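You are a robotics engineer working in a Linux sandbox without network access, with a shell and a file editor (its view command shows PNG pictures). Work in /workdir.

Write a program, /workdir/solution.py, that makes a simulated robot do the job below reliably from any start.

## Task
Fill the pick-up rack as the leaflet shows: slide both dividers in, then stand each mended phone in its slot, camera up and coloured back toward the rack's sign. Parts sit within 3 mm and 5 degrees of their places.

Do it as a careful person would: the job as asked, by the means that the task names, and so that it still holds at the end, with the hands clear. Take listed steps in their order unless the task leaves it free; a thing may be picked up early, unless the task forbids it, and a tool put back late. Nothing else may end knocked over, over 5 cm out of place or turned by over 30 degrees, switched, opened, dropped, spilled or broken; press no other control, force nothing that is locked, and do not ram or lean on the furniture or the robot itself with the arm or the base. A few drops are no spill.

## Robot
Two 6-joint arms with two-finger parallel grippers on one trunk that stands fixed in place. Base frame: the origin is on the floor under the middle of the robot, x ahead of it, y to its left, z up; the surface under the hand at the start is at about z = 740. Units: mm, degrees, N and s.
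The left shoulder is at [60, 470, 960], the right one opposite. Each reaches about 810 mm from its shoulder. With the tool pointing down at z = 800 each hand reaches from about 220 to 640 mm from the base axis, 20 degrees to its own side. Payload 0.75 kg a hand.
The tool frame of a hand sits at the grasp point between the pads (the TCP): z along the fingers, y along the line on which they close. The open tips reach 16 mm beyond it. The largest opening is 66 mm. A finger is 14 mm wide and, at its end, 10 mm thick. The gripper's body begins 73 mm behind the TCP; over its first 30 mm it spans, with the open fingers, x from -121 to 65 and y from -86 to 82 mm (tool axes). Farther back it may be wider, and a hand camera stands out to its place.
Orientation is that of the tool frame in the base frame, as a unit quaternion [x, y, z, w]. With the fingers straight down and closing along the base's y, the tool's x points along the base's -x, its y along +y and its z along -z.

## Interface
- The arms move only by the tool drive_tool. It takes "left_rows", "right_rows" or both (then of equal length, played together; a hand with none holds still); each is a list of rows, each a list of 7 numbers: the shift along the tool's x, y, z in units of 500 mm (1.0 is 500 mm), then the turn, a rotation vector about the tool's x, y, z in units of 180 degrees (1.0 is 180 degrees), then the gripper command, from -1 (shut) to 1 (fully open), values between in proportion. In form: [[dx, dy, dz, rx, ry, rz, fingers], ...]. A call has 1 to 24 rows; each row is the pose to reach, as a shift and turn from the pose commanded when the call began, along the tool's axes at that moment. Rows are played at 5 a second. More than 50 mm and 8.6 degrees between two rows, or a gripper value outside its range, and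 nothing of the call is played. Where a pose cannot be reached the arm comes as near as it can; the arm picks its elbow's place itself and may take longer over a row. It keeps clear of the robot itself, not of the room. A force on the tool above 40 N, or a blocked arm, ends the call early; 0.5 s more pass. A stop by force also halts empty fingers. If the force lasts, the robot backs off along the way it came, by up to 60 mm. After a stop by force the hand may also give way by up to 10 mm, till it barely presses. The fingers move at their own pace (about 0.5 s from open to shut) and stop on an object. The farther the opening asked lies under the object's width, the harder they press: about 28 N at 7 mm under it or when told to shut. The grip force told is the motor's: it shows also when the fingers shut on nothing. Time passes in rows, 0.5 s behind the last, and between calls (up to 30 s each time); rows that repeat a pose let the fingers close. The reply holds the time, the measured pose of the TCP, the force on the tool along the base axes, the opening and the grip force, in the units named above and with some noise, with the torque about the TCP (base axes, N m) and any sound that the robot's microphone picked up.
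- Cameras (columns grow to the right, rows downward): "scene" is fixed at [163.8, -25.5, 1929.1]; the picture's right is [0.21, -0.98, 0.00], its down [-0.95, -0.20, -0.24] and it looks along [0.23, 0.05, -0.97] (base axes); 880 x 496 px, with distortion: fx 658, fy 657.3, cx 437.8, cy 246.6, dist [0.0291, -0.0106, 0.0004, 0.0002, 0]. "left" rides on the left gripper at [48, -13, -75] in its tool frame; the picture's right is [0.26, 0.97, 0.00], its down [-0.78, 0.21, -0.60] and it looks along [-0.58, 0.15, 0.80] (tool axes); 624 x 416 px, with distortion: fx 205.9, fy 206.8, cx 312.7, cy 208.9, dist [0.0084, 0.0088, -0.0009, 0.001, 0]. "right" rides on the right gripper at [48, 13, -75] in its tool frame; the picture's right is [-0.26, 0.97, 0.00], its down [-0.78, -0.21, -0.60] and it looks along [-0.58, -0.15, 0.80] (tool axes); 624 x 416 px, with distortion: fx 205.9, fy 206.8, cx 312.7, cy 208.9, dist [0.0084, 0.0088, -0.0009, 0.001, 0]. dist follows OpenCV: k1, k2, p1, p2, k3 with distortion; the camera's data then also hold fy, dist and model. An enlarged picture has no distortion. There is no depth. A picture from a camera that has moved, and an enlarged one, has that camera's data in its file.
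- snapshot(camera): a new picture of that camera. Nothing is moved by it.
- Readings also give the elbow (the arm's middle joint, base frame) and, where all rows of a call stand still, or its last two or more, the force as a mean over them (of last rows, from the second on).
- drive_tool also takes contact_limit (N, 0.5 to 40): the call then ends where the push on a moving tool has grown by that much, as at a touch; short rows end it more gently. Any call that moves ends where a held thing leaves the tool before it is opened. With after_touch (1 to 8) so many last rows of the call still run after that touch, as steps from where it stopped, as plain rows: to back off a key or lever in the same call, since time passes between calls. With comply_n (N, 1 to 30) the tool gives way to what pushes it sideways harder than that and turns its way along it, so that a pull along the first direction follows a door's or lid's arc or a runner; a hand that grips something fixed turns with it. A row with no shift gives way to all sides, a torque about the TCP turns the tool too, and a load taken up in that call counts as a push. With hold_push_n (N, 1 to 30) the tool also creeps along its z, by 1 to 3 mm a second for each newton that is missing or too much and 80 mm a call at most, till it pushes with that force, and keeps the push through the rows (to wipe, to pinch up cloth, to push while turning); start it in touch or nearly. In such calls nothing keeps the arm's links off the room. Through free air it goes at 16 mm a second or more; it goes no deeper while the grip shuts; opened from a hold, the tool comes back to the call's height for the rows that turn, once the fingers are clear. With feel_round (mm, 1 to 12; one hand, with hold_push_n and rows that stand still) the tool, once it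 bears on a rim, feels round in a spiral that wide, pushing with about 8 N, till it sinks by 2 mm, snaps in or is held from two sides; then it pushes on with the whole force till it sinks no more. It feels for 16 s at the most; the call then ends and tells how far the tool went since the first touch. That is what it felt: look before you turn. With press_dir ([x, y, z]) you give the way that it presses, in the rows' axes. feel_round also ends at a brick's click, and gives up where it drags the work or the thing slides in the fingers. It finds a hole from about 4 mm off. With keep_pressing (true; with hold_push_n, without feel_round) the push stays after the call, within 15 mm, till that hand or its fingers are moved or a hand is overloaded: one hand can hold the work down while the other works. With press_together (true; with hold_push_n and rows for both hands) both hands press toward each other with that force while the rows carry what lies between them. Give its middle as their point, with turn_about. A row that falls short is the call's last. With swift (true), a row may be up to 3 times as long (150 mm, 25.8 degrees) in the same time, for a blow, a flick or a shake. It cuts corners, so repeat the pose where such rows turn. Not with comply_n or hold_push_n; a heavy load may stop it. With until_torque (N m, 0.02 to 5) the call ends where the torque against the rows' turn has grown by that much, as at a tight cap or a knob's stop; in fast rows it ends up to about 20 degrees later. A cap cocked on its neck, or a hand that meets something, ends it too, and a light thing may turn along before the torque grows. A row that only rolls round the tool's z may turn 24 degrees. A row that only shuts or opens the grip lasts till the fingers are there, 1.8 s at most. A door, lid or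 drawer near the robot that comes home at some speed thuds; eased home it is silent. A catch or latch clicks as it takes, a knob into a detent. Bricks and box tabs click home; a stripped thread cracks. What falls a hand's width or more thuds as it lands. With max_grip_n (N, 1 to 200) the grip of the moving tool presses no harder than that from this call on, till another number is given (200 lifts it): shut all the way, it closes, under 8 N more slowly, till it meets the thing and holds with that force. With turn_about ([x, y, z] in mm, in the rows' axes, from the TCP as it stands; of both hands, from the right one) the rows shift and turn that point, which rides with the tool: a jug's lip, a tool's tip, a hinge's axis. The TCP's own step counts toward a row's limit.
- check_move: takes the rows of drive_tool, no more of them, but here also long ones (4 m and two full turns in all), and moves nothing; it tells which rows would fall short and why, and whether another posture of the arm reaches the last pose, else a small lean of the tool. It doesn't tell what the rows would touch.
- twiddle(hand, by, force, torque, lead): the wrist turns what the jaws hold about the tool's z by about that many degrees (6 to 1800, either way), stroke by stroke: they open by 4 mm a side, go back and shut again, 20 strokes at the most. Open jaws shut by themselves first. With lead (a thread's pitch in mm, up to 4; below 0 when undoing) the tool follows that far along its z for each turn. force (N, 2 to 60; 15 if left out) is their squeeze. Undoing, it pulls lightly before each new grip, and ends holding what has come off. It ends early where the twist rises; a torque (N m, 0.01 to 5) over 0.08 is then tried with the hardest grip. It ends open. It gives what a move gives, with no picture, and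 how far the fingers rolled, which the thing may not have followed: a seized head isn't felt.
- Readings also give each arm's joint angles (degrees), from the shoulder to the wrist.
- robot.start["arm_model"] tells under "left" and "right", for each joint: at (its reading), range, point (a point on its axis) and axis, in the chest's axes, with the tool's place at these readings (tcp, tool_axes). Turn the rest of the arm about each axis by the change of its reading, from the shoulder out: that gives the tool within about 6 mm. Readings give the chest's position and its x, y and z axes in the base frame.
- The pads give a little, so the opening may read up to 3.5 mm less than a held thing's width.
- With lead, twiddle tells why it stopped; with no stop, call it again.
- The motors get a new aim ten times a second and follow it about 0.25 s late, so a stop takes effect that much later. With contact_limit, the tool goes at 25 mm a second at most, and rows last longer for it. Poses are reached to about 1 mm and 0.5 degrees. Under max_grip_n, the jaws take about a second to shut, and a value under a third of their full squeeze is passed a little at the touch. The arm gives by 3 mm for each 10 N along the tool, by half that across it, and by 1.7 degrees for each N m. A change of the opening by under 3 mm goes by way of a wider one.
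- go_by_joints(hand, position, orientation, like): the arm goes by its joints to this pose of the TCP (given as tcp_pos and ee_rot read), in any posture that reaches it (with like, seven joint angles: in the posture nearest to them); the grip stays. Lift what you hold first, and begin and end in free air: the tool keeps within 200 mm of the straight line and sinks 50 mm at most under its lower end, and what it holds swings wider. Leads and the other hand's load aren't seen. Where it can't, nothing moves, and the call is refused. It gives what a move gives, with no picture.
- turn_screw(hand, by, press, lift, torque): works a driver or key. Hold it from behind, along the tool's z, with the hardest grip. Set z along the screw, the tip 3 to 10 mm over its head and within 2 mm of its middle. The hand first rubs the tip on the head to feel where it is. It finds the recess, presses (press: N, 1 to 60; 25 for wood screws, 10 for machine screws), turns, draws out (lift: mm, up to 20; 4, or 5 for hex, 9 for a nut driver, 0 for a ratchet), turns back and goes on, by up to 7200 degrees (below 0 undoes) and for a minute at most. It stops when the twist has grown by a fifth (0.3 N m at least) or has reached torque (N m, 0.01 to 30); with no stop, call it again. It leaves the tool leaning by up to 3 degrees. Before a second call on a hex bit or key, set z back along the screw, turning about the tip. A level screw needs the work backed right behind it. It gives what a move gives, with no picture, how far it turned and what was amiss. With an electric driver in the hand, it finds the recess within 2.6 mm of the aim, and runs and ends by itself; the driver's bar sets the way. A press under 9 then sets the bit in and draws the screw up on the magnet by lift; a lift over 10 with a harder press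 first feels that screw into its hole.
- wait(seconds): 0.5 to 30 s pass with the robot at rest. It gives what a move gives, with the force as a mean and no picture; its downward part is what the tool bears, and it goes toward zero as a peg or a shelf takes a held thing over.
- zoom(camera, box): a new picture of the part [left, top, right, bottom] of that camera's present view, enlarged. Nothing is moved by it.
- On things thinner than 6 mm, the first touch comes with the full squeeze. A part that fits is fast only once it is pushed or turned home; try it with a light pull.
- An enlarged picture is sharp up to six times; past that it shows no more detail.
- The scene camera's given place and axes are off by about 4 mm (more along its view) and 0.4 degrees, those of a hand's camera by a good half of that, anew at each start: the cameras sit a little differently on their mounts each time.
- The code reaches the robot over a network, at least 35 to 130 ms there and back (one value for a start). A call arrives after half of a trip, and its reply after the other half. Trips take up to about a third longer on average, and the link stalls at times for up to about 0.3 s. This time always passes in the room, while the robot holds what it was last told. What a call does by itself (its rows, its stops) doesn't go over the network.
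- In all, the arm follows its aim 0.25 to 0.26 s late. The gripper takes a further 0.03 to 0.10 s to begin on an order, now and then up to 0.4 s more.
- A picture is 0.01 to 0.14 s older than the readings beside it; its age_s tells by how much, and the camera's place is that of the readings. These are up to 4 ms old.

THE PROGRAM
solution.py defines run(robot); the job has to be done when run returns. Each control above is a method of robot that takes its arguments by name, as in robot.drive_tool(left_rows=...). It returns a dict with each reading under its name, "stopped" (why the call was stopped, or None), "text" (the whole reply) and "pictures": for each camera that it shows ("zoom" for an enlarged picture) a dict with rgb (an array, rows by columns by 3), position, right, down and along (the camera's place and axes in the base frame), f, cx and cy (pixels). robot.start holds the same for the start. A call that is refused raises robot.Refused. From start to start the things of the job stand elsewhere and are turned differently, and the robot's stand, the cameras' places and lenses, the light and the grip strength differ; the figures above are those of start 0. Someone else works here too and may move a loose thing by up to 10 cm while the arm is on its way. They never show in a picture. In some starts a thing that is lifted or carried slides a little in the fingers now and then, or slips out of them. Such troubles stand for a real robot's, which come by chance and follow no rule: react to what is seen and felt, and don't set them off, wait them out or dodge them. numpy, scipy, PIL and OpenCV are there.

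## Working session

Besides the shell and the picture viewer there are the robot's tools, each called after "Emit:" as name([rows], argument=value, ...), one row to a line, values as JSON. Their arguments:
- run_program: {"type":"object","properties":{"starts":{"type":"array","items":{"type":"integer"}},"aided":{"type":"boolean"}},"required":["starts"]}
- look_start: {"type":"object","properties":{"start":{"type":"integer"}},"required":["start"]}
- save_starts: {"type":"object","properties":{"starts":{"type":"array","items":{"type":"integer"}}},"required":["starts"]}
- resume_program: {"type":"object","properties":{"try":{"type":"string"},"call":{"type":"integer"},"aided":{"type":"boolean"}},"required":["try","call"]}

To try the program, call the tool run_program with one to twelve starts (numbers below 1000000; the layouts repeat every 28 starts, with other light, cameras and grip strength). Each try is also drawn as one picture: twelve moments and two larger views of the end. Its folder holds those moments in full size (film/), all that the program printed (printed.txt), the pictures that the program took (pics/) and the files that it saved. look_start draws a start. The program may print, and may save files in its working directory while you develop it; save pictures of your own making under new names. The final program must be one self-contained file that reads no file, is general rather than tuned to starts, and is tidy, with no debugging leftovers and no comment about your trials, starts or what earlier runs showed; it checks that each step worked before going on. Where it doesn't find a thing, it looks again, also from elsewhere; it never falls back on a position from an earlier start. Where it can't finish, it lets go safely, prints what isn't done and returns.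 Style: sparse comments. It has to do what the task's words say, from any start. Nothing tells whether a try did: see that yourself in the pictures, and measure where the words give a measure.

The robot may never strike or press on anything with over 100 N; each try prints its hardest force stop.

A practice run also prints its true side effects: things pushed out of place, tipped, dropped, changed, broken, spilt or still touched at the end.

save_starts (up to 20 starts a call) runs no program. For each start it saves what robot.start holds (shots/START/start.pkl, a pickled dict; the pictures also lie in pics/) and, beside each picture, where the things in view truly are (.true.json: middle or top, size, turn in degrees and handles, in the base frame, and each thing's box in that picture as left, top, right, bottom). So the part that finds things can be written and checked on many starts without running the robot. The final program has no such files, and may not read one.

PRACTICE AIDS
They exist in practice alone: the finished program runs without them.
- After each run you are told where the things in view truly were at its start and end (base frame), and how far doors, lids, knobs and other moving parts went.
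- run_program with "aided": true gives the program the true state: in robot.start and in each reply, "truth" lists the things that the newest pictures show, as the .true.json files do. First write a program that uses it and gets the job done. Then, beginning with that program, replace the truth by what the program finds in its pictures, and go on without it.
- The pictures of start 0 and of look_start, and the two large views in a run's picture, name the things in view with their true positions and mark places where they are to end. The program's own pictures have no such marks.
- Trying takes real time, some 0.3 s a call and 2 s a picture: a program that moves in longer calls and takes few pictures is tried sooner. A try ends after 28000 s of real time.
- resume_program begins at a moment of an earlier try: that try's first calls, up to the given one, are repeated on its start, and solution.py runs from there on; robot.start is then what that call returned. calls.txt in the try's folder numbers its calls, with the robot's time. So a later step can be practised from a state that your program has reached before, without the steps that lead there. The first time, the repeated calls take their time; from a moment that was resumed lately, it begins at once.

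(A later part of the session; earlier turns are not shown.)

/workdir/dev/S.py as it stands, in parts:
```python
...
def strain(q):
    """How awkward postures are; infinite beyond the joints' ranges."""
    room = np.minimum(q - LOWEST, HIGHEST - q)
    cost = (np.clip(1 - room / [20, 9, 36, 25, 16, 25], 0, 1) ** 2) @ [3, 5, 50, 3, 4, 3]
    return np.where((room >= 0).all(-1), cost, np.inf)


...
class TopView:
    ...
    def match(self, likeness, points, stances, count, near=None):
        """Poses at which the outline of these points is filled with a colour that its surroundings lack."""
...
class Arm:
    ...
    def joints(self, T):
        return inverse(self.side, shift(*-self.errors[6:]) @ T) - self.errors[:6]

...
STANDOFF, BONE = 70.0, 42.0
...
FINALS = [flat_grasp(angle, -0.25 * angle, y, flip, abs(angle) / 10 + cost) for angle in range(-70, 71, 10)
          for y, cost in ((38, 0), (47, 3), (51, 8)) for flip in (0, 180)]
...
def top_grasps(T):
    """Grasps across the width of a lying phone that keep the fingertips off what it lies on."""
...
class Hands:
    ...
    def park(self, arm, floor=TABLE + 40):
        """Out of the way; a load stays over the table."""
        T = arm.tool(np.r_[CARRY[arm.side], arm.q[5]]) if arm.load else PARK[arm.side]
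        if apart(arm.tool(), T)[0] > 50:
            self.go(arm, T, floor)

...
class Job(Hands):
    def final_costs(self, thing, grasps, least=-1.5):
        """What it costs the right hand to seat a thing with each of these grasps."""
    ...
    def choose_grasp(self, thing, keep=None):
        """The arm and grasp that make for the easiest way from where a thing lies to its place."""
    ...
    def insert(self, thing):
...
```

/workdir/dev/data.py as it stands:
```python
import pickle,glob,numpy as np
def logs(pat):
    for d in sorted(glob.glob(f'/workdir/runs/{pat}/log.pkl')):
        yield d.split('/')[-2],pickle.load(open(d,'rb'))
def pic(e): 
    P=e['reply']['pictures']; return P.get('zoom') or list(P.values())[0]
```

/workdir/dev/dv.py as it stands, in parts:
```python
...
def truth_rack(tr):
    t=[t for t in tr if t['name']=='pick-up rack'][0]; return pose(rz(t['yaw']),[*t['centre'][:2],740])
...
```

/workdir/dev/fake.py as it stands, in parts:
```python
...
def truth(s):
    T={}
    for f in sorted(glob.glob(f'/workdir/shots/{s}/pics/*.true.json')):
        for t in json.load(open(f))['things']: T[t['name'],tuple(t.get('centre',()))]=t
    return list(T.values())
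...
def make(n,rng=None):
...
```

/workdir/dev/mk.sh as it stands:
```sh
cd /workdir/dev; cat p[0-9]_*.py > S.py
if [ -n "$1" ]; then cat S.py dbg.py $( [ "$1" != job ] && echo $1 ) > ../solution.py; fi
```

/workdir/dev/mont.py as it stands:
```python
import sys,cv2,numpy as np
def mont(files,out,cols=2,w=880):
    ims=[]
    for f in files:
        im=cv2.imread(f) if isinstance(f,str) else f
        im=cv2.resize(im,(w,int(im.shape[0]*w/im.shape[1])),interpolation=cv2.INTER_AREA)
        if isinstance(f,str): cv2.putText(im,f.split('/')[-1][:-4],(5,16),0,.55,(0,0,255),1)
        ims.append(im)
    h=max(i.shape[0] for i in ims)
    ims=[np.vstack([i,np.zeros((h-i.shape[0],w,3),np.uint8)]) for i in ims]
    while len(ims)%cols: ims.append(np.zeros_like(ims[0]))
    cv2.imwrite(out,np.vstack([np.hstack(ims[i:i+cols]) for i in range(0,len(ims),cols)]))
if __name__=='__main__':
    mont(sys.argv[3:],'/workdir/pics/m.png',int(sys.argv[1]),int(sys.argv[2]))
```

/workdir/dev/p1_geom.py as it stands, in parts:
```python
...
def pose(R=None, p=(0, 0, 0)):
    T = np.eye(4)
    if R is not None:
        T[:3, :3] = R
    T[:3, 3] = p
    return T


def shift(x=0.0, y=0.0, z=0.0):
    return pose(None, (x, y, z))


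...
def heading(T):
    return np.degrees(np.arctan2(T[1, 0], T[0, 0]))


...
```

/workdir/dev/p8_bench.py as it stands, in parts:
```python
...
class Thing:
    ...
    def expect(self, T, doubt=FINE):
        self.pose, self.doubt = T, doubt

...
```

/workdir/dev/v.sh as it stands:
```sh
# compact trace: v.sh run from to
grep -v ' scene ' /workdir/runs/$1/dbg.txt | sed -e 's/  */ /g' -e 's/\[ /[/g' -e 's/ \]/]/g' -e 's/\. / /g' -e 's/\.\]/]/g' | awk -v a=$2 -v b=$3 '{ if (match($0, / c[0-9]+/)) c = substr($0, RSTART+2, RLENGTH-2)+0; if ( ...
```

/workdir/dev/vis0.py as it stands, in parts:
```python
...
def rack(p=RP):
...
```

```bash
cd /workdir/dev; for s in 0 11 2 6; do echo "== $s"; grep -v '^ ' ../runs/018_start$s/dbg.txt | cut -c1-120 | uniq -c; done; cat t62.py; cat dv.py
```

```text
== 0
      1 Trying again: the orange phone has left the left hand.
      1 Trying again: the black phone is not where it was.
      4 Trying again: the black phone lies askew in the right hand.
      1 Leaving it for later: the black phone lies askew in the right hand.
      5 Trying again: the fingers do not get round the pink phone.
      5 Trying again: no way to take the purple phone to its place.
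      1 Leaving it for later: no way to take the purple phone to its place.
      1 Trying again: the red phone has left the left hand.
      5 Trying again: the rack is not where it was.
      1 Leaving it for later: the rack is not where it was.
      5 Trying again: no way to take the purple phone to its place.
      1 Leaving it for later: no way to take the purple phone to its place.
      1 Trying again: the black phone has left the right hand.
      4 Trying again: the rack is not where it was.
      1 Leaving it for later: the black phone lies askew in the right hand.
      5 Trying again: no way to take the purple phone to its place.
      1 Leaving it for later: no way to take the purple phone to its place.
      1 Not in place: black phone, purple phone.
== 11
      5 Trying again: the black phone is not where it was.
      1 Leaving it for later: the black phone is not where it was.
      5 Trying again: no way to take the yellow phone to its place.
      1 Leaving it for later: no way to take the yellow phone to its place.
      5 Trying again: the black phone is not where it was.
      1 Leaving it for later: the black phone is not where it was.
      5 Trying again: no way to take the yellow phone to its place.
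      1 Leaving it for later: no way to take the yellow phone to its place.
      5 Trying again: the black phone is not where it was.
      1 Leaving it for later: the black phone is not where it was.
      5 Trying again: no way to take the yellow phone to its place.
      1 Leaving it for later: no way to take the yellow phone to its place.
      1 Not in place: black phone, yellow phone.
== 2
      2 Trying again: the black phone lies askew in the left hand.
      1 Trying again: the left hand has met something.
      2 Trying again: no way to take the black phone to its place.
      1 Leaving it for later: no way to take the black phone to its place.
      5 Trying again: the green phone is not where it was.
      1 Leaving it for later: the green phone is not where it was.
      1 Trying again: the purple phone is not where it was.
      5 Trying again: no way to take the black phone to its place.
      1 Leaving it for later: no way to take the black phone to its place.
      5 Trying again: the green phone is not where it was.
      1 Leaving it for later: the green phone is not where it was.
      5 Trying again: no way to take the black phone to its place.
      1 Leaving it for later: no way to take the black phone to its place.
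      5 Trying again: the green phone is not where it was.
      1 Leaving it for later: the green phone is not where it was.
      1 Not in place: green phone, black phone.
== 6
      1 Trying again: the pink phone has left the left hand.
      1 Trying again: the fingers do not get round the yellow phone.
      4 Trying again: the yellow phone is not where it was.
      1 Leaving it for later: the yellow phone is not where it was.
      1 Trying again: the purple phone is not to be seen.
      5 Trying again: the yellow phone is not where it was.
      1 Leaving it for later: the yellow phone is not where it was.
      5 Trying again: the yellow phone is not where it was.
      1 Leaving it for later: the yellow phone is not where it was.
      1 Not in place: yellow phone.
from fake import *
import sys
j,r=make(0); b=j.bench; b.fixtures=[]
R0=[truth_rack(truth(n)) for n in range(14)]
for n in map(int,sys.argv[1:]):
  for dh in (0,45,90,135,180,225,270,315)[:1 if n<14 else 8]:
    for t in b.things: t.pose=t.seat=None
    b.rack.expect(R0[n%14]@pose(rz(dh))); out=''
    for t in [t for g in [b.dividers]+b.rows for t in sorted(g,key=j.reach,reverse=True)]:
        G=DIVIDER_GRASPS if t.solid is DIVIDER else FINALS
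        c=j.final_costs(t,G)+[g.cost for g in G]; k=c.argmin(); g=G[k]
        q=j.right.joints(b.rack.pose@t.place@g.G); ang=np.degrees(np.arccos(-(t.place@g.G)[2,2]))
        out+=' %s'%('X' if c[k]==np.inf else '%.0f:%.0f%s/%.0f'%(c[k],ang,'E'*(g.width>20),q[2]) if c[k]>9 else '.')
        t.seat=t.place; t.expect(b.rack.pose@t.place)
    print(n,round(heading(b.rack.pose)),out,flush=True)
from S import *
from data import *
from mont import mont
import time
np.set_printoptions(suppress=True,linewidth=200,precision=2)
def nominal(h):
    return twist(np.array([48,-12.8,-75,-31.14,-23.99,72.42]) if h=='left' else np.array([48,12.8,-75,-25.67,-33.42,100.78]))
def handview(e,h,w=66):
    v=View(pic(e)); v.read=v.told@inv(nominal(h))
    v.blockers=[(fingers_solid(w,3),inv(nominal(h)))]
    return v
def draw(view,items,k=1.5,im=None):
    if im is None: im=cv2.resize(view.image[:,:,::-1].astype(np.uint8),None,fx=k,fy=k,interpolation=cv2.INTER_CUBIC)
    for solid,M,col in items:
        X,u,n,_=view.edge_points(solid,M,4)
        for p in u: cv2.circle(im,tuple(((p+.5)*k*8-4).astype(int).tolist()),7,col,-1,cv2.LINE_AA,3)
    return im
def truth_rack(tr):
    t=[t for t in tr if t['name']=='pick-up rack'][0]; return pose(rz(t['yaw']),[*t['centre'][:2],740])
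def truth_phone(tr,c):
    t=[t for t in tr if t['name']==c+' mended phone'][0]; return pose(rz(t['yaw']),t['centre']),t['tilt']
```

```bash
cd /workdir/dev; grep -n -E '^ >|^[A-Z]|MOVED|HOLD|STOPPED' ../runs/018_start0/dbg.txt | sed -e 's/  */ /g' | cut -c1-150 | sed -n '30,125p'
```

```text
318: > pick 269 t 324.5 blue phone
327: HOLD left wide tip [ 0. -2.1 -4.1] dir [ 0. -1.8 -9.8] q [-20. 50. 68. 2. 51. -20.]
331: > hand_over 278 t 335.7 left
344: HOLD right flat final tip [-6.7 36.5 0. ] dir [ 3.4 -9.4 -0. ] q [ 60. 27. 90. -46. 35. 115.]
349: > insert 292 t 354.8 blue phone
359: > seat 300 t 369.1 blue phone
381: > review 317 t 379.7 blue phone
392: > straighten 319 t 383.4 blue phone
401: HOLD right flat final tip [-4.5 36.4 0. ] dir [ 3.4 -9.4 -0. ] q [ 22. 34. 74. 18. 65. -71.]
403: > seat 327 t 394.7 blue phone
412: > review 335 t 401.9 blue phone
423: > pick 337 t 406.6 white phone
433: HOLD left wide tip [-0. -0.7 -5.8] dir [-0. -1.7 -9.9] q [-34. 29. 112. -10. 47. 149.]
437: > hand_over 348 t 422.4 left
450: HOLD right flat final tip [ 0. 37. 0.] dir [ 0. -10. -0.] q [ 47. 37. 88. 100. 29. 96.]
455: > insert 362 t 442.5 white phone
466: > seat 374 t 469.6 white phone
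484: > review 389 t 480.5 white phone
499: > pick 391 t 485.1 black phone
503: MOVED c395 black mended phone [679.0, 368.0, 751.0] -83.0 -> [774.0, 388.0, 744.0] -76.0 tilt 0
507:Trying again: the black phone is not where it was.
508: > recover 396 t 495.7
519: > pick 407 t 505.0 black phone
532: HOLD left wide tip [ 0. -13.1 0.5] dir [-0. 7.5 -6.7] q [-12. 65. 54. 50. 24. -68.]
536: > hand_over 420 t 530.1 left
549: HOLD right wide final tip [ 0. 39.9 5.5] dir [-0. -7.6 6.4] q [ 37. 28. 116. 136. 62. -140.]
554: > insert 437 t 561.0 black phone
565: > seat 448 t 581.1 black phone
568:Trying again: the black phone lies askew in the right hand.
569: > recover 449 t 581.1
577: > insert 457 t 587.4 black phone
586: > seat 464 t 599.4 black phone
589:Trying again: the black phone lies askew in the right hand.
590: > recover 465 t 599.4
598: > insert 473 t 606.1 black phone
607: > seat 480 t 618.3 black phone
610:Trying again: the black phone lies askew in the right hand.
611: > recover 481 t 618.3
619: > insert 489 t 624.8 black phone
628: > seat 496 t 637.1 black phone
631:Trying again: the black phone lies askew in the right hand.
632: > recover 497 t 637.1
640: > insert 505 t 643.2 black phone
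650: > seat 513 t 656.6 black phone
653:Leaving it for later: the black phone lies askew in the right hand.
656: > put_back 516 t 663.2 right
659: MOVED c520 black mended phone [437.0, -233.0, 762.0] -21.0 -> [435.0, -234.0, 744.0] -20.0 tilt 180
662: > recover 521 t 674.4
676: > pick 534 t 679.4 pink phone
689:Trying again: the fingers do not get round the pink phone.
690: > recover 543 t 698.6
704: > pick 556 t 703.1 pink phone
718:Trying again: the fingers do not get round the pink phone.
719: > recover 567 t 724.5
733: > pick 580 t 729.2 pink phone
744:Trying again: the fingers do not get round the pink phone.
745: > recover 588 t 746.5
759: > pick 601 t 751.0 pink phone
770:Trying again: the fingers do not get round the pink phone.
771: > recover 609 t 767.1
785: > pick 622 t 771.8 pink phone
796:Trying again: the fingers do not get round the pink phone.
797: > recover 630 t 788.1
811: > pick 643 t 792.8 pink phone
820: HOLD left wide tip [ 0. -1.4 -2.6] dir [ 0. -1.8 -9.8] q [ -21. 15. 139. -3. 30. -111.]
824: > hand_over 652 t 809.8 left
839: HOLD right flat final tip [-4.4 46.3 0. ] dir [ 3.5 -9.4 -0. ] q [54. 23. 90. -7. 32. 62.]
844: > insert 666 t 829.0 pink phone
858: > seat 678 t 846.9 pink phone
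869: > review 686 t 852.5 pink phone
888: > pick 688 t 856.3 green phone
899: HOLD left wide tip [-0. 0.8 0.4] dir [ 0. 5. -8.7] q [-41. 58. 57. 26. 43. 123.]
903: > hand_over 700 t 873.9 left
916: HOLD right flat final tip [-3.4 38.4 0. ] dir [ 1.7 -9.8 -0. ] q [ 66. 36. 87. -99. 34. 143.]
921: > insert 716 t 899.8 green phone
934: > seat 728 t 919.9 green phone
944: MOVED c734 green mended phone [568.0, -301.0, 836.0] 83.0 -> [567.0, -298.0, 828.0] 83.0 tilt 90
947: > review 735 t 926.0 green phone
970: > straighten 737 t 929.5 green phone
979: HOLD right flat final tip [-2.8 39.9 0. ] dir [ 1.7 -9.8 -0. ] q [ 15. 39. 66. 7. 74. 107.]
981: > seat 746 t 943.2 green phone
987: > review 751 t 948.4 green phone
1010: > pick 753 t 951.9 purple phone
1011:Trying again: no way to take the purple phone to its place.
1012: > recover 753 t 951.9
1021: > pick 762 t 951.9 purple phone
1022:Trying again: no way to take the purple phone to its place.
1023: > recover 762 t 951.9
1032: > pick 771 t 951.9 purple phone
1033:Trying again: no way to take the purple phone to its place.
1034: > recover 771 t 951.9
1043: > pick 780 t 951.9 purple phone
1044:Trying again: no way to take the purple phone to its place.
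1045: > recover 780 t 951.9
1054: > pick 789 t 951.9 purple phone
1055:Trying again: no way to take the purple phone to its place.
```

```bash
cd /workdir/dev; cat > t71.py <<'E'
from fake import *
import sys
rng=np.random.default_rng(1)
for n,col in (0,'purple'),(11,'yellow'):
    j,r=make(n); b=j.bench
    for a in j.arms: j.park(a,860)
    T=[t for t in b.phones if t.colour==col][0]; R0=b.rack.pose; P0=T.pose
    k=b.phones.index(T)
    for t in b.dividers+[p for p in b.phones[:k//3*3]]: t.seat=t.place; t.expect(R0@t.place)
    print(n,col,P0[:3,3],heading(P0),'rack',R0[:3,3],heading(R0),'slot',(R0@T.place)[:3,3])
    for dx in 0,4,8,12:
        T.expect(shift(dx,0,0)@P0); g=top_grasps(T.pose); W=T.pose@np.array([x.G for x in g])
        out=[]
        for a in j.arms:
            q=a.joints(np.array([W,W@shift(z=-STANDOFF)])); c=strain(q).max(0); kk=c.argmin()
            out.append((a.side,np.isfinite(c).sum(),round(c.min(),1),q[0,kk].round()))
        fc=j.final_costs(T,FINALS)
        try: a,gr=j.choose_grasp(T); res=a.side
        except Trouble as e: res='NONE'
        print(dx,out,'finals',np.isfinite(fc).sum(),fc.min().round(1),res)
E
sh mk.sh; python3 t71.py; grep -E 'purple' ../runs/018_start0/dbg.txt | grep scene | sed -n '1,3p;12,14p' | cut -c1-200;  grep -E 'yellow' ../runs/018_start11/dbg.txt | grep scene | sed -n '1,3p;12,14p' | cut -c1-200
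```

```text
0 purple [591.   7. 755.] -88.0 rack [ 576. -218.  740.] 83.0 slot [ 625.87 -140.1   810.5 ]
0 [('left', np.int64(8), np.float64(4.2), array([-55.,  65.,  52.,  57.,  45.,  86.])), ('right', np.int64(6), np.float64(4.3), array([ 55.,  65.,  52., -57.,  42., -89.]))] finals 1 56.8 left
4 [('left', np.int64(5), np.float64(5.5), array([-54.,  65.,  51.,  56.,  46.,  87.])), ('right', np.int64(5), np.float64(5.5), array([ 54.,  65.,  51., -56.,  43., -90.]))] finals 1 56.8 left
8 [('left', np.int64(3), np.float64(6.9), array([-54.,  66.,  50.,  56.,  46.,  88.])), ('right', np.int64(3), np.float64(7.0), array([ 54.,  66.,  50., -55.,  43., -91.]))] finals 1 56.8 left
12 [('left', np.int64(3), np.float64(8.6), array([-54.,  67.,  49.,  55.,  46.,  89.])), ('right', np.int64(2), np.float64(8.8), array([ 54.,  67.,  48., -55.,  43., -92.]))] finals 1 56.8 left
11 yellow [613. -58. 755.] -104.0 rack [ 561. -438.  740.] -16.0 slot [ 549.97 -476.45  810.5 ]
0 [('left', np.int64(0), np.float64(inf), array([-44.,  79.,  11.,  -0.,  90., -30.])), ('right', np.int64(4), np.float64(10.2), array([ 52.,  67.,  47., -55.,  54., -83.]))] finals 48 0.0 right
4 [('left', np.int64(0), np.float64(inf), array([-43.,  79.,  11.,  -0.,  90., -29.])), ('right', np.int64(2), np.float64(12.5), array([ 52.,  68.,  46., -54.,  54., -84.]))] finals 48 0.0 right
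8 [('left', np.int64(0), np.float64(inf), array([-43.,  79.,  11.,  -0.,  90., -29.])), ('right', np.int64(0), np.float64(inf), array([36., 79., 11.,  0., 90., 50.]))] finals 48 0.0 NONE
12 [('left', np.int64(0), np.float64(inf), array([-43.,  79.,  11.,  -0.,  90., -29.])), ('right', np.int64(0), np.float64(inf), array([36., 79., 11.,  0., 90., 50.]))] finals 48 0.0 NONE
  f015 c19 scene purple phone q 0.87 col 0.8 plain 1.00 end -1.98 d [-0.2 -2.8 -3.   1.4 -0.   0.8] err [-0.7  7.8 -3. ] yaw 179.8 (tilt 1/0)
  f061 c76 scene purple phone q 0.87 col 0.8 plain 1.00 end -2.00 d [-0.8 -1.1 -3.   1.   0.3  1.1] err [ 2.6  4.8 -3. ] yaw -179.9 (tilt 1/0)
  f109 c177 scene purple phone q 0.87 col 0.8 plain 1.00 end -2.00 d [-0.8 -1.1 -2.9  1.   0.3  1.1] err [ 2.6  4.7 -2.9] yaw -179.9 (tilt 1/0)
  f467 c771 scene purple phone q 0.87 col 0.8 plain 1.00 end -2.00 d [-0.8 -1.1 -3.   1.   0.3  1.1] err [ 2.6  4.7 -3. ] yaw -179.9 (tilt 1/0)
  f476 c780 scene purple phone q 0.87 col 0.8 plain 1.00 end -2.01 d [-0.8 -1.1 -3.   1.   0.3  1.1] err [ 2.6  4.7 -3. ] yaw -179.9 (tilt 1/0)
  f485 c789 scene purple phone q 0.87 col 0.8 plain 1.00 end -2.01 d [-0.8 -1.1 -3.   1.   0.3  1.1] err [ 2.6  4.7 -3. ] yaw -179.9 (tilt 1/0)
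  f014 c18 scene yellow phone q 0.92 col 0.3 plain 1.00 end -3.39 d [-1.3  1.4  3.4 -0.2  0.3 -0.5] err [-4.6  7.1  3.4] yaw -179.5 (tilt 0/0)
  f052 c68 scene yellow phone q 0.92 col 0.3 plain 1.00 end -3.39 d [-0.4 -1.3 -0.1  0.1  0.6 -0.2] err [-1.8  4.8 -0.1] yaw -179.2 (tilt 1/0)
  f196 c344 scene yellow phone q 0.92 col 0.3 plain 1.00 end -3.39 d [-0.4 -1.3 -0.1  0.1  0.6 -0.2] err [-1.8  4.8 -0.1] yaw -179.2 (tilt 1/0)
  f474 c735 scene yellow phone q 0.92 col 0.3 plain 1.00 end -3.40 d [-0.5 -1.3 -0.   0.1  0.6 -0.2] err [-1.9  4.8 -0. ] yaw -179.2 (tilt 1/0)
  f524 c790 scene yellow phone q 0.92 col 0.3 plain 1.00 end -3.39 d [-0.5 -1.3 -0.1  0.1  0.6 -0.2] err [-1.9  4.8 -0.1] yaw -179.2 (tilt 1/0)
  f533 c800 scene yellow phone q 0.92 col 0.3 plain 1.00 end -3.40 d [-0.5 -1.3 -0.   0.1  0.6 -0.2] err [-1.9  4.8 -0. ] yaw -179.2 (tilt 1/0)
```

```bash
cd /workdir/dev; python3 -c "
import pickle
s=pickle.load(open('/workdir/shots/0/start.pkl','rb'))
m=s['arm_model']['right']
print(type(m), m.keys() if hasattr(m,'keys') else '')
for j in m['joints']: print(j['at'],j['range'])
"; python3 t62.py 0 1 2 3 4 5 6 7 8 9 10 11 12 13
```

```text
0 83  . . . . . 27:30/52 . . 69:40/43 21:30/54 .
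1 -64  . . . 9:40/57 11:20E/82 . . . . . .
2 -33  . . . . . . . . . . .
3 171  . . . . . . . . . . .
4 24  . . . . . . . . . . .
5 -56  . . . . . . . . . . .
6 -92  . . 12:30E/77 11:20E/71 11:20E/73 . . . . . .
7 -5  . . . . . 9:30/70 . . . . .
8 59  . . . . . 17:30/57 . . 38:40/59 . .
9 -41  . . . . . . . . . . .
10 -24  . . . . . . . . . . .
11 -16  . . . . . . . . . . .
12 177  . . . . . . . . . . .
13 0  . . . . . . . . . . .Traceback (most recent call last):
  File "<string>", line 4, in <module>
    m=s['arm_model']['right']
      ~^^^^^^^^^^^^^
KeyError: 'arm_model'
```

```bash
cd /workdir/dev; grep -l arm_model ../runs/*/printed.txt *.py 2>/dev/null; grep -h -o "'range': \[[^]]*\]" ../runs/00[23]*/printed.txt | head -14; python3 - <<'E'
import pickle,glob,numpy as np
mx=np.full(6,-999.);mn=-mx
for f in glob.glob('/workdir/runs/018*/log.pkl'):
    for e in pickle.load(open(f,'rb')):
        if 'reply' in e:
            q=np.delete(e['reply']['right_joint angles'],2); mx=np.maximum(mx,q); mn=np.minimum(mn,q)
print(mn,mx)
E
python3 - <<'E'
import sys; sys.path.insert(0,'/workdir/dev')
from fake import *
for n in range(14):
    tr=truth(n); R=truth_rack(tr)
    P=[(t['name'].split()[0],t['centre']) for t in tr if 'mended phone' in t['name']]
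    far=sorted([(round(min(np.hypot(c[0]-60,c[1]-y) for y in (470,-470))),k,c[:2]) for k,c in P],reverse=True)[:2]
    print(n,R[:2,3],round(heading(R)),round(np.hypot(R[0,3]-60,R[1,3]+470)),far)
E
```

```text
../runs/002_start0/printed.txt
'range': [[-175.0, 175.0]
'range': [[-175.0, 175.0]
[ -47.8  -25.9   20.4 -136.6   24.  -166.8] [ 86.1  65.9 133.7 148.9 107.6 168.5]
0 [ 576. -218.] 83 574 [(705, 'purple', [591.0, 7.0]), (649, 'green', [591.0, 97.0])]
1 [ 518. -257.] -64 505 [(686, 'purple', [586.0, -30.0]), (673, 'green', [594.0, 60.0])]
2 [ 407. -388.] -33 357 [(672, 'black', [682.0, 216.0]), (671, 'green', [597.0, -68.0])]
3 [ 512. -281.] 171 490 [(651, 'green', [582.0, 81.0]), (557, 'yellow', [532.0, 175.0])]
4 [ 542. -399.] 24 487 [(713, 'yellow', [623.0, 33.0]), (696, 'green', [619.0, -56.0])]
5 [ 471. -333.] -56 433 [(650, 'green', [513.0, 4.0]), (595, 'purple', [514.0, -86.0])]
6 [ 593. -415.] -92 536 [(666, 'blue', [578.0, 52.0]), (663, 'yellow', [570.0, -47.0])]
7 [ 530. -202.] -5 541 [(647, 'green', [530.0, 26.0]), (642, 'purple', [549.0, -54.0])]
8 [ 591. -259.] 59 571 [(636, 'green', [532.0, 43.0]), (630, 'purple', [526.0, -46.0])]
9 [ 391. -397.] -41 339 [(656, 'yellow', [538.0, -21.0]), (651, 'blue', [562.0, 56.0])]
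10 [ 494. -357.] -24 448 [(689, 'green', [566.0, -3.0]), (648, 'yellow', [582.0, 86.0])]
11 [ 561. -438.] -16 502 [(721, 'blue', [631.0, 30.0]), (690, 'yellow', [613.0, -58.0])]
12 [ 385. -297.] 177 368 [(665, 'yellow', [553.0, 23.0]), (655, 'blue', [639.0, 164.0])]
13 [ 439. -276.] 0 426 [(650, 'purple', [627.0, -153.0]), (647, 'yellow', [531.0, 27.0])]
```

```bash
cd /workdir/dev; grep -o "'range': \[[^a-z]*" ../runs/002_start0/printed.txt | head -3; cat > t72.py <<'E'
from fake import *
import sys
# largest outward displacement for which a pick exists
for n in range(14):
    j,r=make(n); b=j.bench
    for a in j.arms: j.park(a,860)
    out=[]
    for T in b.phones:
        if T.pose is None: continue
        P0=T.pose
        if min(np.hypot(P0[0,3]-60,P0[1,3]-y) for y in (470,-470))<640: continue
        for dx in range(0,80,4):
            g=top_grasps(shift(dx,0,0)@P0); W=shift(dx,0,0)@P0@np.array([x.G for x in g])
            c=min(strain(a.joints(np.array([W,W@shift(z=-STANDOFF)]))).max(0).min() for a in j.arms)
            if dx==0: c0=c
            if c==np.inf: break
        out.append('%s %.0f +%d'%(T.colour,c0,dx))
    print(n,out,flush=True)
E
python3 t72.py
```

```text
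'range': [[-175.0, 175.0], [-104.0, 70.0], [0.0, 0.0], [2.0, 178.0], [-175.0, 175.0], [-105.0, 126.0], [-175.0, 175.0]], '
'range': [[-175.0, 175.0], [-104.0, 70.0], [0.0, 0.0], [2.0, 178.0], [-175.0, 175.0], [-105.0, 126.0], [-175.0, 175.0]], '
0 ['green 0 +76', 'purple 4 +24']
1 ['green 0 +76', 'purple 0 +52']
2 ['green 18 +8', 'black 0 +76']
3 ['green 0 +76']
4 ['blue 0 +76', 'green 0 +44', 'black 0 +68', 'yellow 0 +44']
5 ['green 0 +76']
6 ['blue 0 +76', 'black 0 +60', 'yellow 1 +36']
7 ['green 0 +76', 'purple 0 +76']
8 []
9 ['blue 0 +76', 'yellow 0 +76']
10 ['green 0 +76', 'yellow 0 +76', 'purple 0 +76']
11 ['blue 0 +60', 'black 0 +76', 'yellow 10 +8']
12 ['blue 0 +76', 'yellow 0 +76']
13 ['yellow 0 +76', 'purple 0 +76']
```

```bash
cd /workdir/dev; grep -n -B7 'rack is not where' ../runs/018_start0/dbg.txt | sed -e 's/  */ /g' | cut -c1-170 | sed -n '1,17p;46,56p'
```

```text
1338- > insert 970 t 1207.5 black phone
1339- go c970-971 left at [ 290. 700. 1030.] q [ 45. -6. 103. -3. 82. -1.] off [-2.2 -3.1 2.6 0.6 -0.1 -0.1] w 32.1
1340- go c971-973 right at [ 587.3 -129.5 962.9] q [ 42. 39. 59. -36. 59. 60.] off [ 6.1 2.8 1.2 -1. 0.6 0.8] w 58.5
1341- f616 c974 right black phone q 0.59 col 3.8 d [-0.6 0.9 -0.3 0.4 -0.7 -0.9] err [ 3.1 5.5 -1.5] yaw 179.3 (tilt 89/90)
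1342- f617 c974 right black phone q 0.77 col 3.8 d [-0.6 1.1 0.7 -0.7 -0.2 -0.5] err [ 4. 5.4 -1.3] yaw 179.8 (tilt 90/90)
1343- f618 c975 right rack q 0.00 d [-0. 0. -0. 0. -0. -0.] err [3.3 4.9 0.5] yaw 0.2 (tilt 0/0)
1344- f619 c975 right rack q 0.00 d [-0. 0. -0. 0. -0. -0.] err [3.3 4.9 0.5] yaw 0.2 (tilt 0/0)
1345:Trying again: the rack is not where it was.
--
1348- f620 c978 scene rack q 0.78 d [-0. -0.1 -0.5 -0. -0.1 -0. ] err [3.3 4.8 0. ] yaw 0.2 (tilt 0/0)
1349- > insert 978 t 1226.7 black phone
1350- go c978-979 right at [ 588.2 -130.3 962.7] q [ 41. 40. 57. -35. 60. 57.] off [ 1.4 -0.8 2.6 -0.2 0.4 0.2] w 58.5
1351- f622 c980 right black phone q 0.78 col 3.8 d [ 0. 0.1 0. -0.1 0.1 0. ] err [ 4.3 4.9 -1.5] yaw -179.7 (tilt 90/89)
1352- f623 c980 right black phone q 0.78 col 3.8 d [ 0. 0.1 0. -0.1 0.1 0. ] err [ 4.3 4.9 -1.5] yaw -179.7 (tilt 90/89)
1353- f624 c981 right rack q 0.00 d [-0. -0. -0. -0. 0. -0.] err [3.3 4.8 0.5] yaw 0.2 (tilt 0/0)
1354- f625 c981 right rack q 0.00 d [-0. -0. -0. -0. 0. -0.] err [3.3 4.8 0.5] yaw 0.2 (tilt 0/0)
1355:Trying again: the rack is not where it was.
1390- f644 c1004 scene rack q 0.78 d [ 0.1 -0. -0.3 -0. -0. -0. ] err [3.2 4.9 0.2] yaw 0.2 (tilt 0/0)
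1391- > insert 1004 t 1269.0 black phone
1392- go c1004-1005 right at [ 589.1 -130.3 971.6] q [ 42. 40. 56. -38. 60. 59.] off [-1. 1.7 2. 0.2 0.1 0.4] w 58.3
1393- f646 c1006 right black phone q 0.80 col 3.8 d [ 0.1 -3.7 0.8 -1.6 0.3 0. ] err [ 3.2 5. -0.7] yaw -179.0 (tilt 88/92)
1394- f647 c1006 right black phone q 0.68 col 0.4 d [ 0.2 -5.4 0.4 -1.3 -0.1 0.2] err [ 2.9 5.2 -2.4] yaw -179.4 (tilt 88/92)
1395- f648 c1007 right rack q 0.00 d [ 0. -0. 0. 0. 0. 0.] err [3.2 4.9 0.5] yaw 0.2 (tilt 0/0)
1396- f649 c1007 right rack q 0.00 d [ 0. -0. 0. 0. 0. 0.] err [3.2 4.9 0.5] yaw 0.2 (tilt 0/0)
1397:Leaving it for later: the rack is not where it was.
--
1515- > insert 1100 t 1401.3 black phone
1516- go c1100-1101 left at [ 290. 700. 1030.] q [ 45. -6. 103. -3. 83. -1.] off [ 2.7 -1.2 2.8 0.8 0.5 -0.7] w 31.9
```

```bash
cd /workdir/runs/018_start0; python3 ../../dev/mont.py 2 620 f616_c974.jpg f618_c975.jpg $(ls f*_c449.jpg | head -1) $(ls f*_c447.jpg f*_c446.jpg f*_c440.jpg 2>/dev/null | head -1); sh ../../dev/v.sh 018_start0 437 449 | cut -c1-170
```

```text
 f235 c437 right black phone q 0.74 col 3.7 d [0.2 -0.6 -0.7 0 -0.2 0.4] err [1.9 5.2 -1.5] yaw 0.7 (tilt 44/44)
 f236 c437 right black phone q 0.73 col 3.7 d [0.2 -0.6 -1 -0.1 0.1 0.4] err [1.8 5 -1.7] yaw 0.9 (tilt 44/44)
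 > insert 437 t 561.0 black phone
 go c437-439 left at [290 700 1030] q [45 -7 103 -3 83 -1] off [3 -4.9 -0.5 0.8 0.1 -0.4] w 66.1
 go c439-441 right at [587.4 -130.3 964.5] q [42 40 58 -36 61 58] off [2.6 -1.1 1.4 0.2 0.6 -0.3] w 58.4
 f237 c442 right black phone q 0.48 col 3.7 d [0.8 -0.7 -1.8 0.4 1.1 1.1] err [2.2 6 -1.5] yaw 2.5 (tilt 89/90)
 f238 c442 right black phone q 0.84 col 0.5 d [0.3 -2.1 -1.4 -0.2 0.2 0.6] err [2.5 5.4 -2.9] yaw 1.6 (tilt 90/90)
 f239 c443 right rack q 0.90 d [0.2 1.3 0.1 0 0.1 0.1] err [2.1 5.3 0.6] yaw 0.3 (tilt 0/0)
 line c444 right off [1.3 0.8 -0.5 0.1 0.3 -0.2] F [4.6 3.1 5.6] w 58.4 foot [0.4 1.9 63.7]
 line c445 right off [3 -0.3 2.9 0.1 0.1 -0.1] F [20.8 20.1 -0.8] w 58.4 foot [-0.7 0.5 60.1]
 line c446 right off [-0.9 1.6 -0.4 -0.3 -0 0.2] F [3.1 3.8 5.7] w 58.4 foot [2.3 -0.5 49.1]
 line c447 right off [-0.6 1.3 -0.1 -0.1 0 0.3] F [3.8 4.6 5.4] w 58.4 foot [1.9 -0.4 40.7]
 line c448 right off [0.1 1.1 0.1 -0.3 -0.1 0.1] F [2.5 3.1 6.4] w 58.4 foot [1.7 -0.2 5.9]
 > seat 448 t 581.1 black phone
 f240 c449 right black phone q 0.00 col 5.6 d [-0 0 0 -0 0 -0] err [2.1 5.5 -2.6] yaw 1.3 (tilt 90/90)
 f241 c449 right black phone q 0.00 col 5.6 d [-0 0 0 -0 0 -0] err [2.1 5.5 -2.6] yaw 1.3 (tilt 90/90)
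Trying again: the black phone lies askew in the right hand.
 > recover 449 t 581.1
```

View /workdir/pics/m.png

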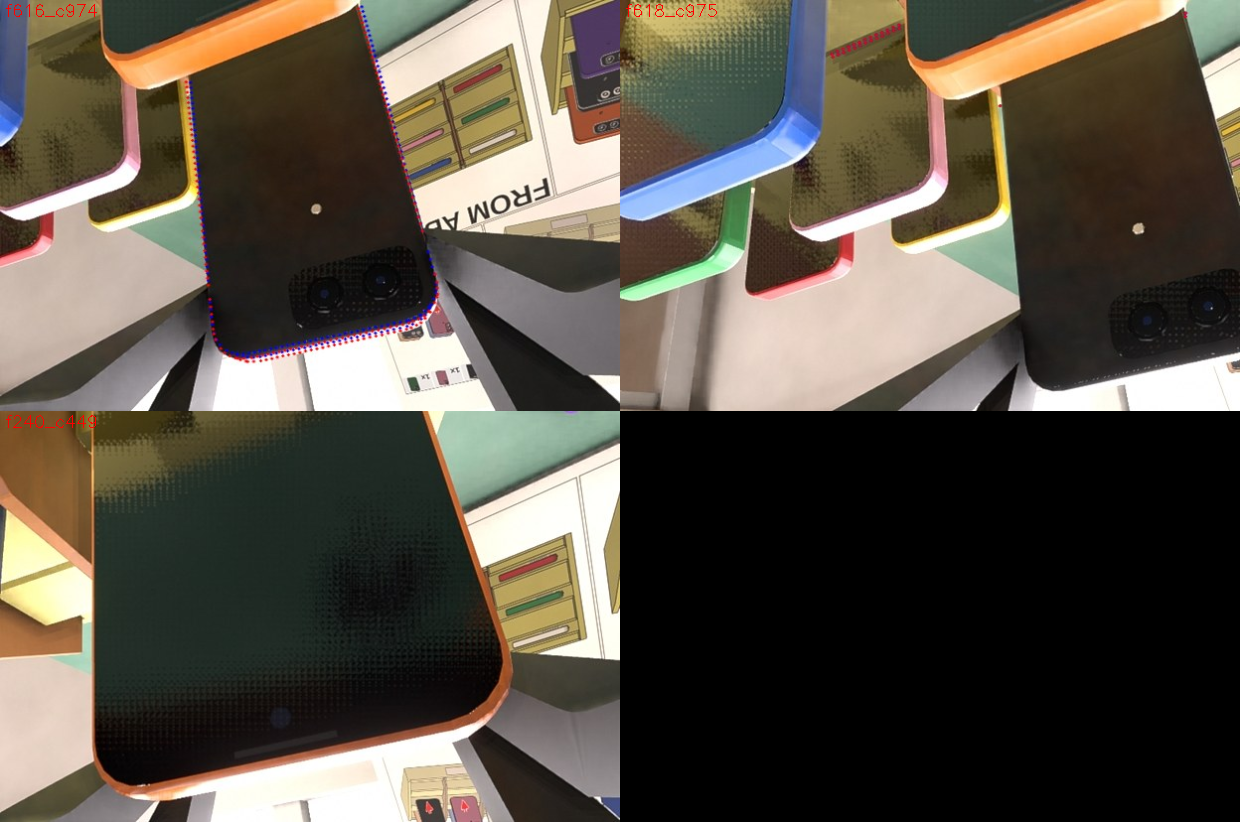

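```bash
cd /workdir/dev; for s in 0 1 6 3 4 7 8 10 12 13; do grep -B6 'has left the' ../runs/018_start$s/dbg.txt | grep -E 'HOLD|has left|line|^ >|go c' | sed -e 's/  */ /g' -e "s/^/$s: /" | cut -c1-140; done | head -70
```

```text
0:  line c155 left off [-0.5 -0.7 0.4 -0. -0.3 -0.2] F [ 0.8 -3.8 5.8] w 65.9
0:  line c157 left off [ 0.9 -0.2 1.3 0. -0. -0.1] F [-0.1 -1.8 5.8] w 65.9
0:  line c158 left off [ 0.3 1. -0.4 0.1 0.2 0.4] F [-8.4 11.4 5.4] w 65.9
0:  HOLD left wide tip [ 0. 1.1 -7.9] dir [ 0. 1.7 -9.9] q [-57. 39. 90. 9. 44. -66.]
0: Trying again: the orange phone has left the left hand.
0:  HOLD left wide tip [-0. -1.3 -6.9] dir [ -0. -0.1 -10. ] q [-46. 33. 104. -3. 42. -47.]
0:  line c856 left off [-1.6 -0.8 -1.9 0.3 -0.3 -0.1] F [ 0.2 -0.7 -9.8] w 59.1
0:  > hand_over 857 t 1063.6 left
0: Trying again: the red phone has left the left hand.
0:  line c1046 right off [-0.1 -0.8 -0.7 0.2 0.1 0.3] F [-4.1 -4.1 6.5] w 66.2
0:  line c1047 right off [-1.6 -0.6 -2.9 0.3 0.2 -0.1] F [ 0.8 4.8 12. ] w 66.2
0:  line c1048 right off [-2.2 -0.6 -2.9 0.3 -0. -0.9] F [-0.4 2.9 13.2] w 65.6
0:  HOLD right wide tip [-0. 16.9 1.5] dir [ 0. -3.4 -9.4] q [ 40. 37. 100. -28. 52. -62.]
0: Trying again: the black phone has left the right hand.
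1:  > hand_over 510 t 723.3 left
1: Trying again: the blue phone has left the left hand.
1:  HOLD left wide tip [ 0. -0.8 -8.8] dir [ 0. -1.7 -9.9] q [-25. 56. 58. 5. 55. -16.]
1:  line c534 left off [ 3.6 -0. 7.5 -0. 0.8 -0. ] F [ 0.1 0.8 -10.2] w 58.4
1:  > hand_over 535 t 752.1 left
1: Trying again: the blue phone has left the left hand.
1:  line c707 left off [ 1.1 -1. -0.6 0. 0.2 -0.1] F [-13.7 14.2 5.1] w 66.1
1:  line c708 left off [ 1.9 -0.5 0.4 -0.1 0.3 -0.1] F [-14.7 14.3 7.1] w 66.1
1:  line c709 left off [ 0.9 0.4 0.6 -0. 0.1 -0.1] F [-15.7 15.9 6.7] w 66.1
1:  HOLD left wide tip [ 0. -9. -7.4] dir [-0. 6.4 -7.7] q [-46. 59. 60. 46. 34. -69.]
1: Trying again: the green phone has left the left hand.
6:  line c365 left off [ 1.9 0.7 0. -0.3 0.3 0.2] F [-7.5 8.5 4.6] w 66.0
6:  line c366 left off [ 1.3 1. 0.3 -0.3 0.3 0.2] F [-8. 8.6 4.9] w 66.0
6:  HOLD left wide tip [-0. 0.2 -9.1] dir [-0. 1.7 -9.9] q [-50. 30. 110. 15. 32. -70.]
6: Trying again: the pink phone has left the left hand.
```

```bash
cd /workdir/dev; python3 - <<'E'
import pickle,numpy as np,re
np.set_printoptions(suppress=True,precision=1,linewidth=200)
for s in 0,1,6:
    L=[e for e in pickle.load(open(f'/workdir/runs/018_start{s}/log.pkl','rb')) if 'reply' in e]
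    for a,e in zip(L,L[1:]):
        for h in 'left','right':
            k=h+'_rows'
            if k in e['args'] and e['args'][k][-1][6]==-1 and a['reply'][h+'_gripper_width']>5 and e['reply'][h+'_gripper_width']<a['reply'][h+'_gripper_width']-4 and a['reply'][h+'_grip_force']>5:
                r=e['reply']; print(s,e['call'],h,'rows',len(e['args'][k]),'dt',round(r['t']-a['reply']['t'],1),'w',a['reply'][h+'_gripper_width'],r[h+'_gripper_width'],'F',a['reply'][h+'_grip_force'],'z',a['reply'][h+'_tcp_pos'][2],r[h+'_tcp_pos'][2],r['stopped'],'|',[l for l in r['text'].split('\n') if not re.match(r'(left|right|t:|chest)',l)][:3])
E
grep -h -A1 -E 'has left' ../runs/018_start{0,1,6}/dbg.txt | head -0; for s in 0 1 6; do grep -A14 'has left the' ../runs/018_start$s/dbg.txt | grep MOVED | cut -c1-130; done
```

```text
0 160 left rows 3 dt 1.4 w 58.3 16.3 F 27.7 z 764.2 808.6 None | ['stops so far: 1, the hardest at 40 N']
0 1050 right rows 3 dt 2.2 w 58.5 0.0 F 27.9 z 759.7 809.5 stopped in row 3 (right hand): the held thing left the tool; the commanded pose is now the measured one | ['stops so far: 1, the hardest at 40 N', 'stopped in row 3 (right hand): the held thing left the tool; the commanded pose is now the measured one']
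1 536 left rows 20 dt 3.6 w 58.4 0.1 F 21.4 z 800.1 943.4 stopped in row 11 (left hand): the held thing left the tool; the commanded pose is now the measured one | ['stopped in row 11 (left hand): the held thing left the tool; the commanded pose is now the measured one']
1 711 left rows 3 dt 2.2 w 58.5 0.1 F 21.6 z 766.4 807.9 stopped in row 3 (left hand): the held thing left the tool; the commanded pose is now the measured one | ['stopped in row 3 (left hand): the held thing left the tool; the commanded pose is now the measured one']
6 368 left rows 3 dt 2.2 w 58.5 0.2 F 24.3 z 761.5 812.4 stopped in row 3 (left hand): the held thing left the tool; the commanded pose is now the measured one | ['stopped in row 3 (left hand): the held thing left the tool; the commanded pose is now the measured one']
```

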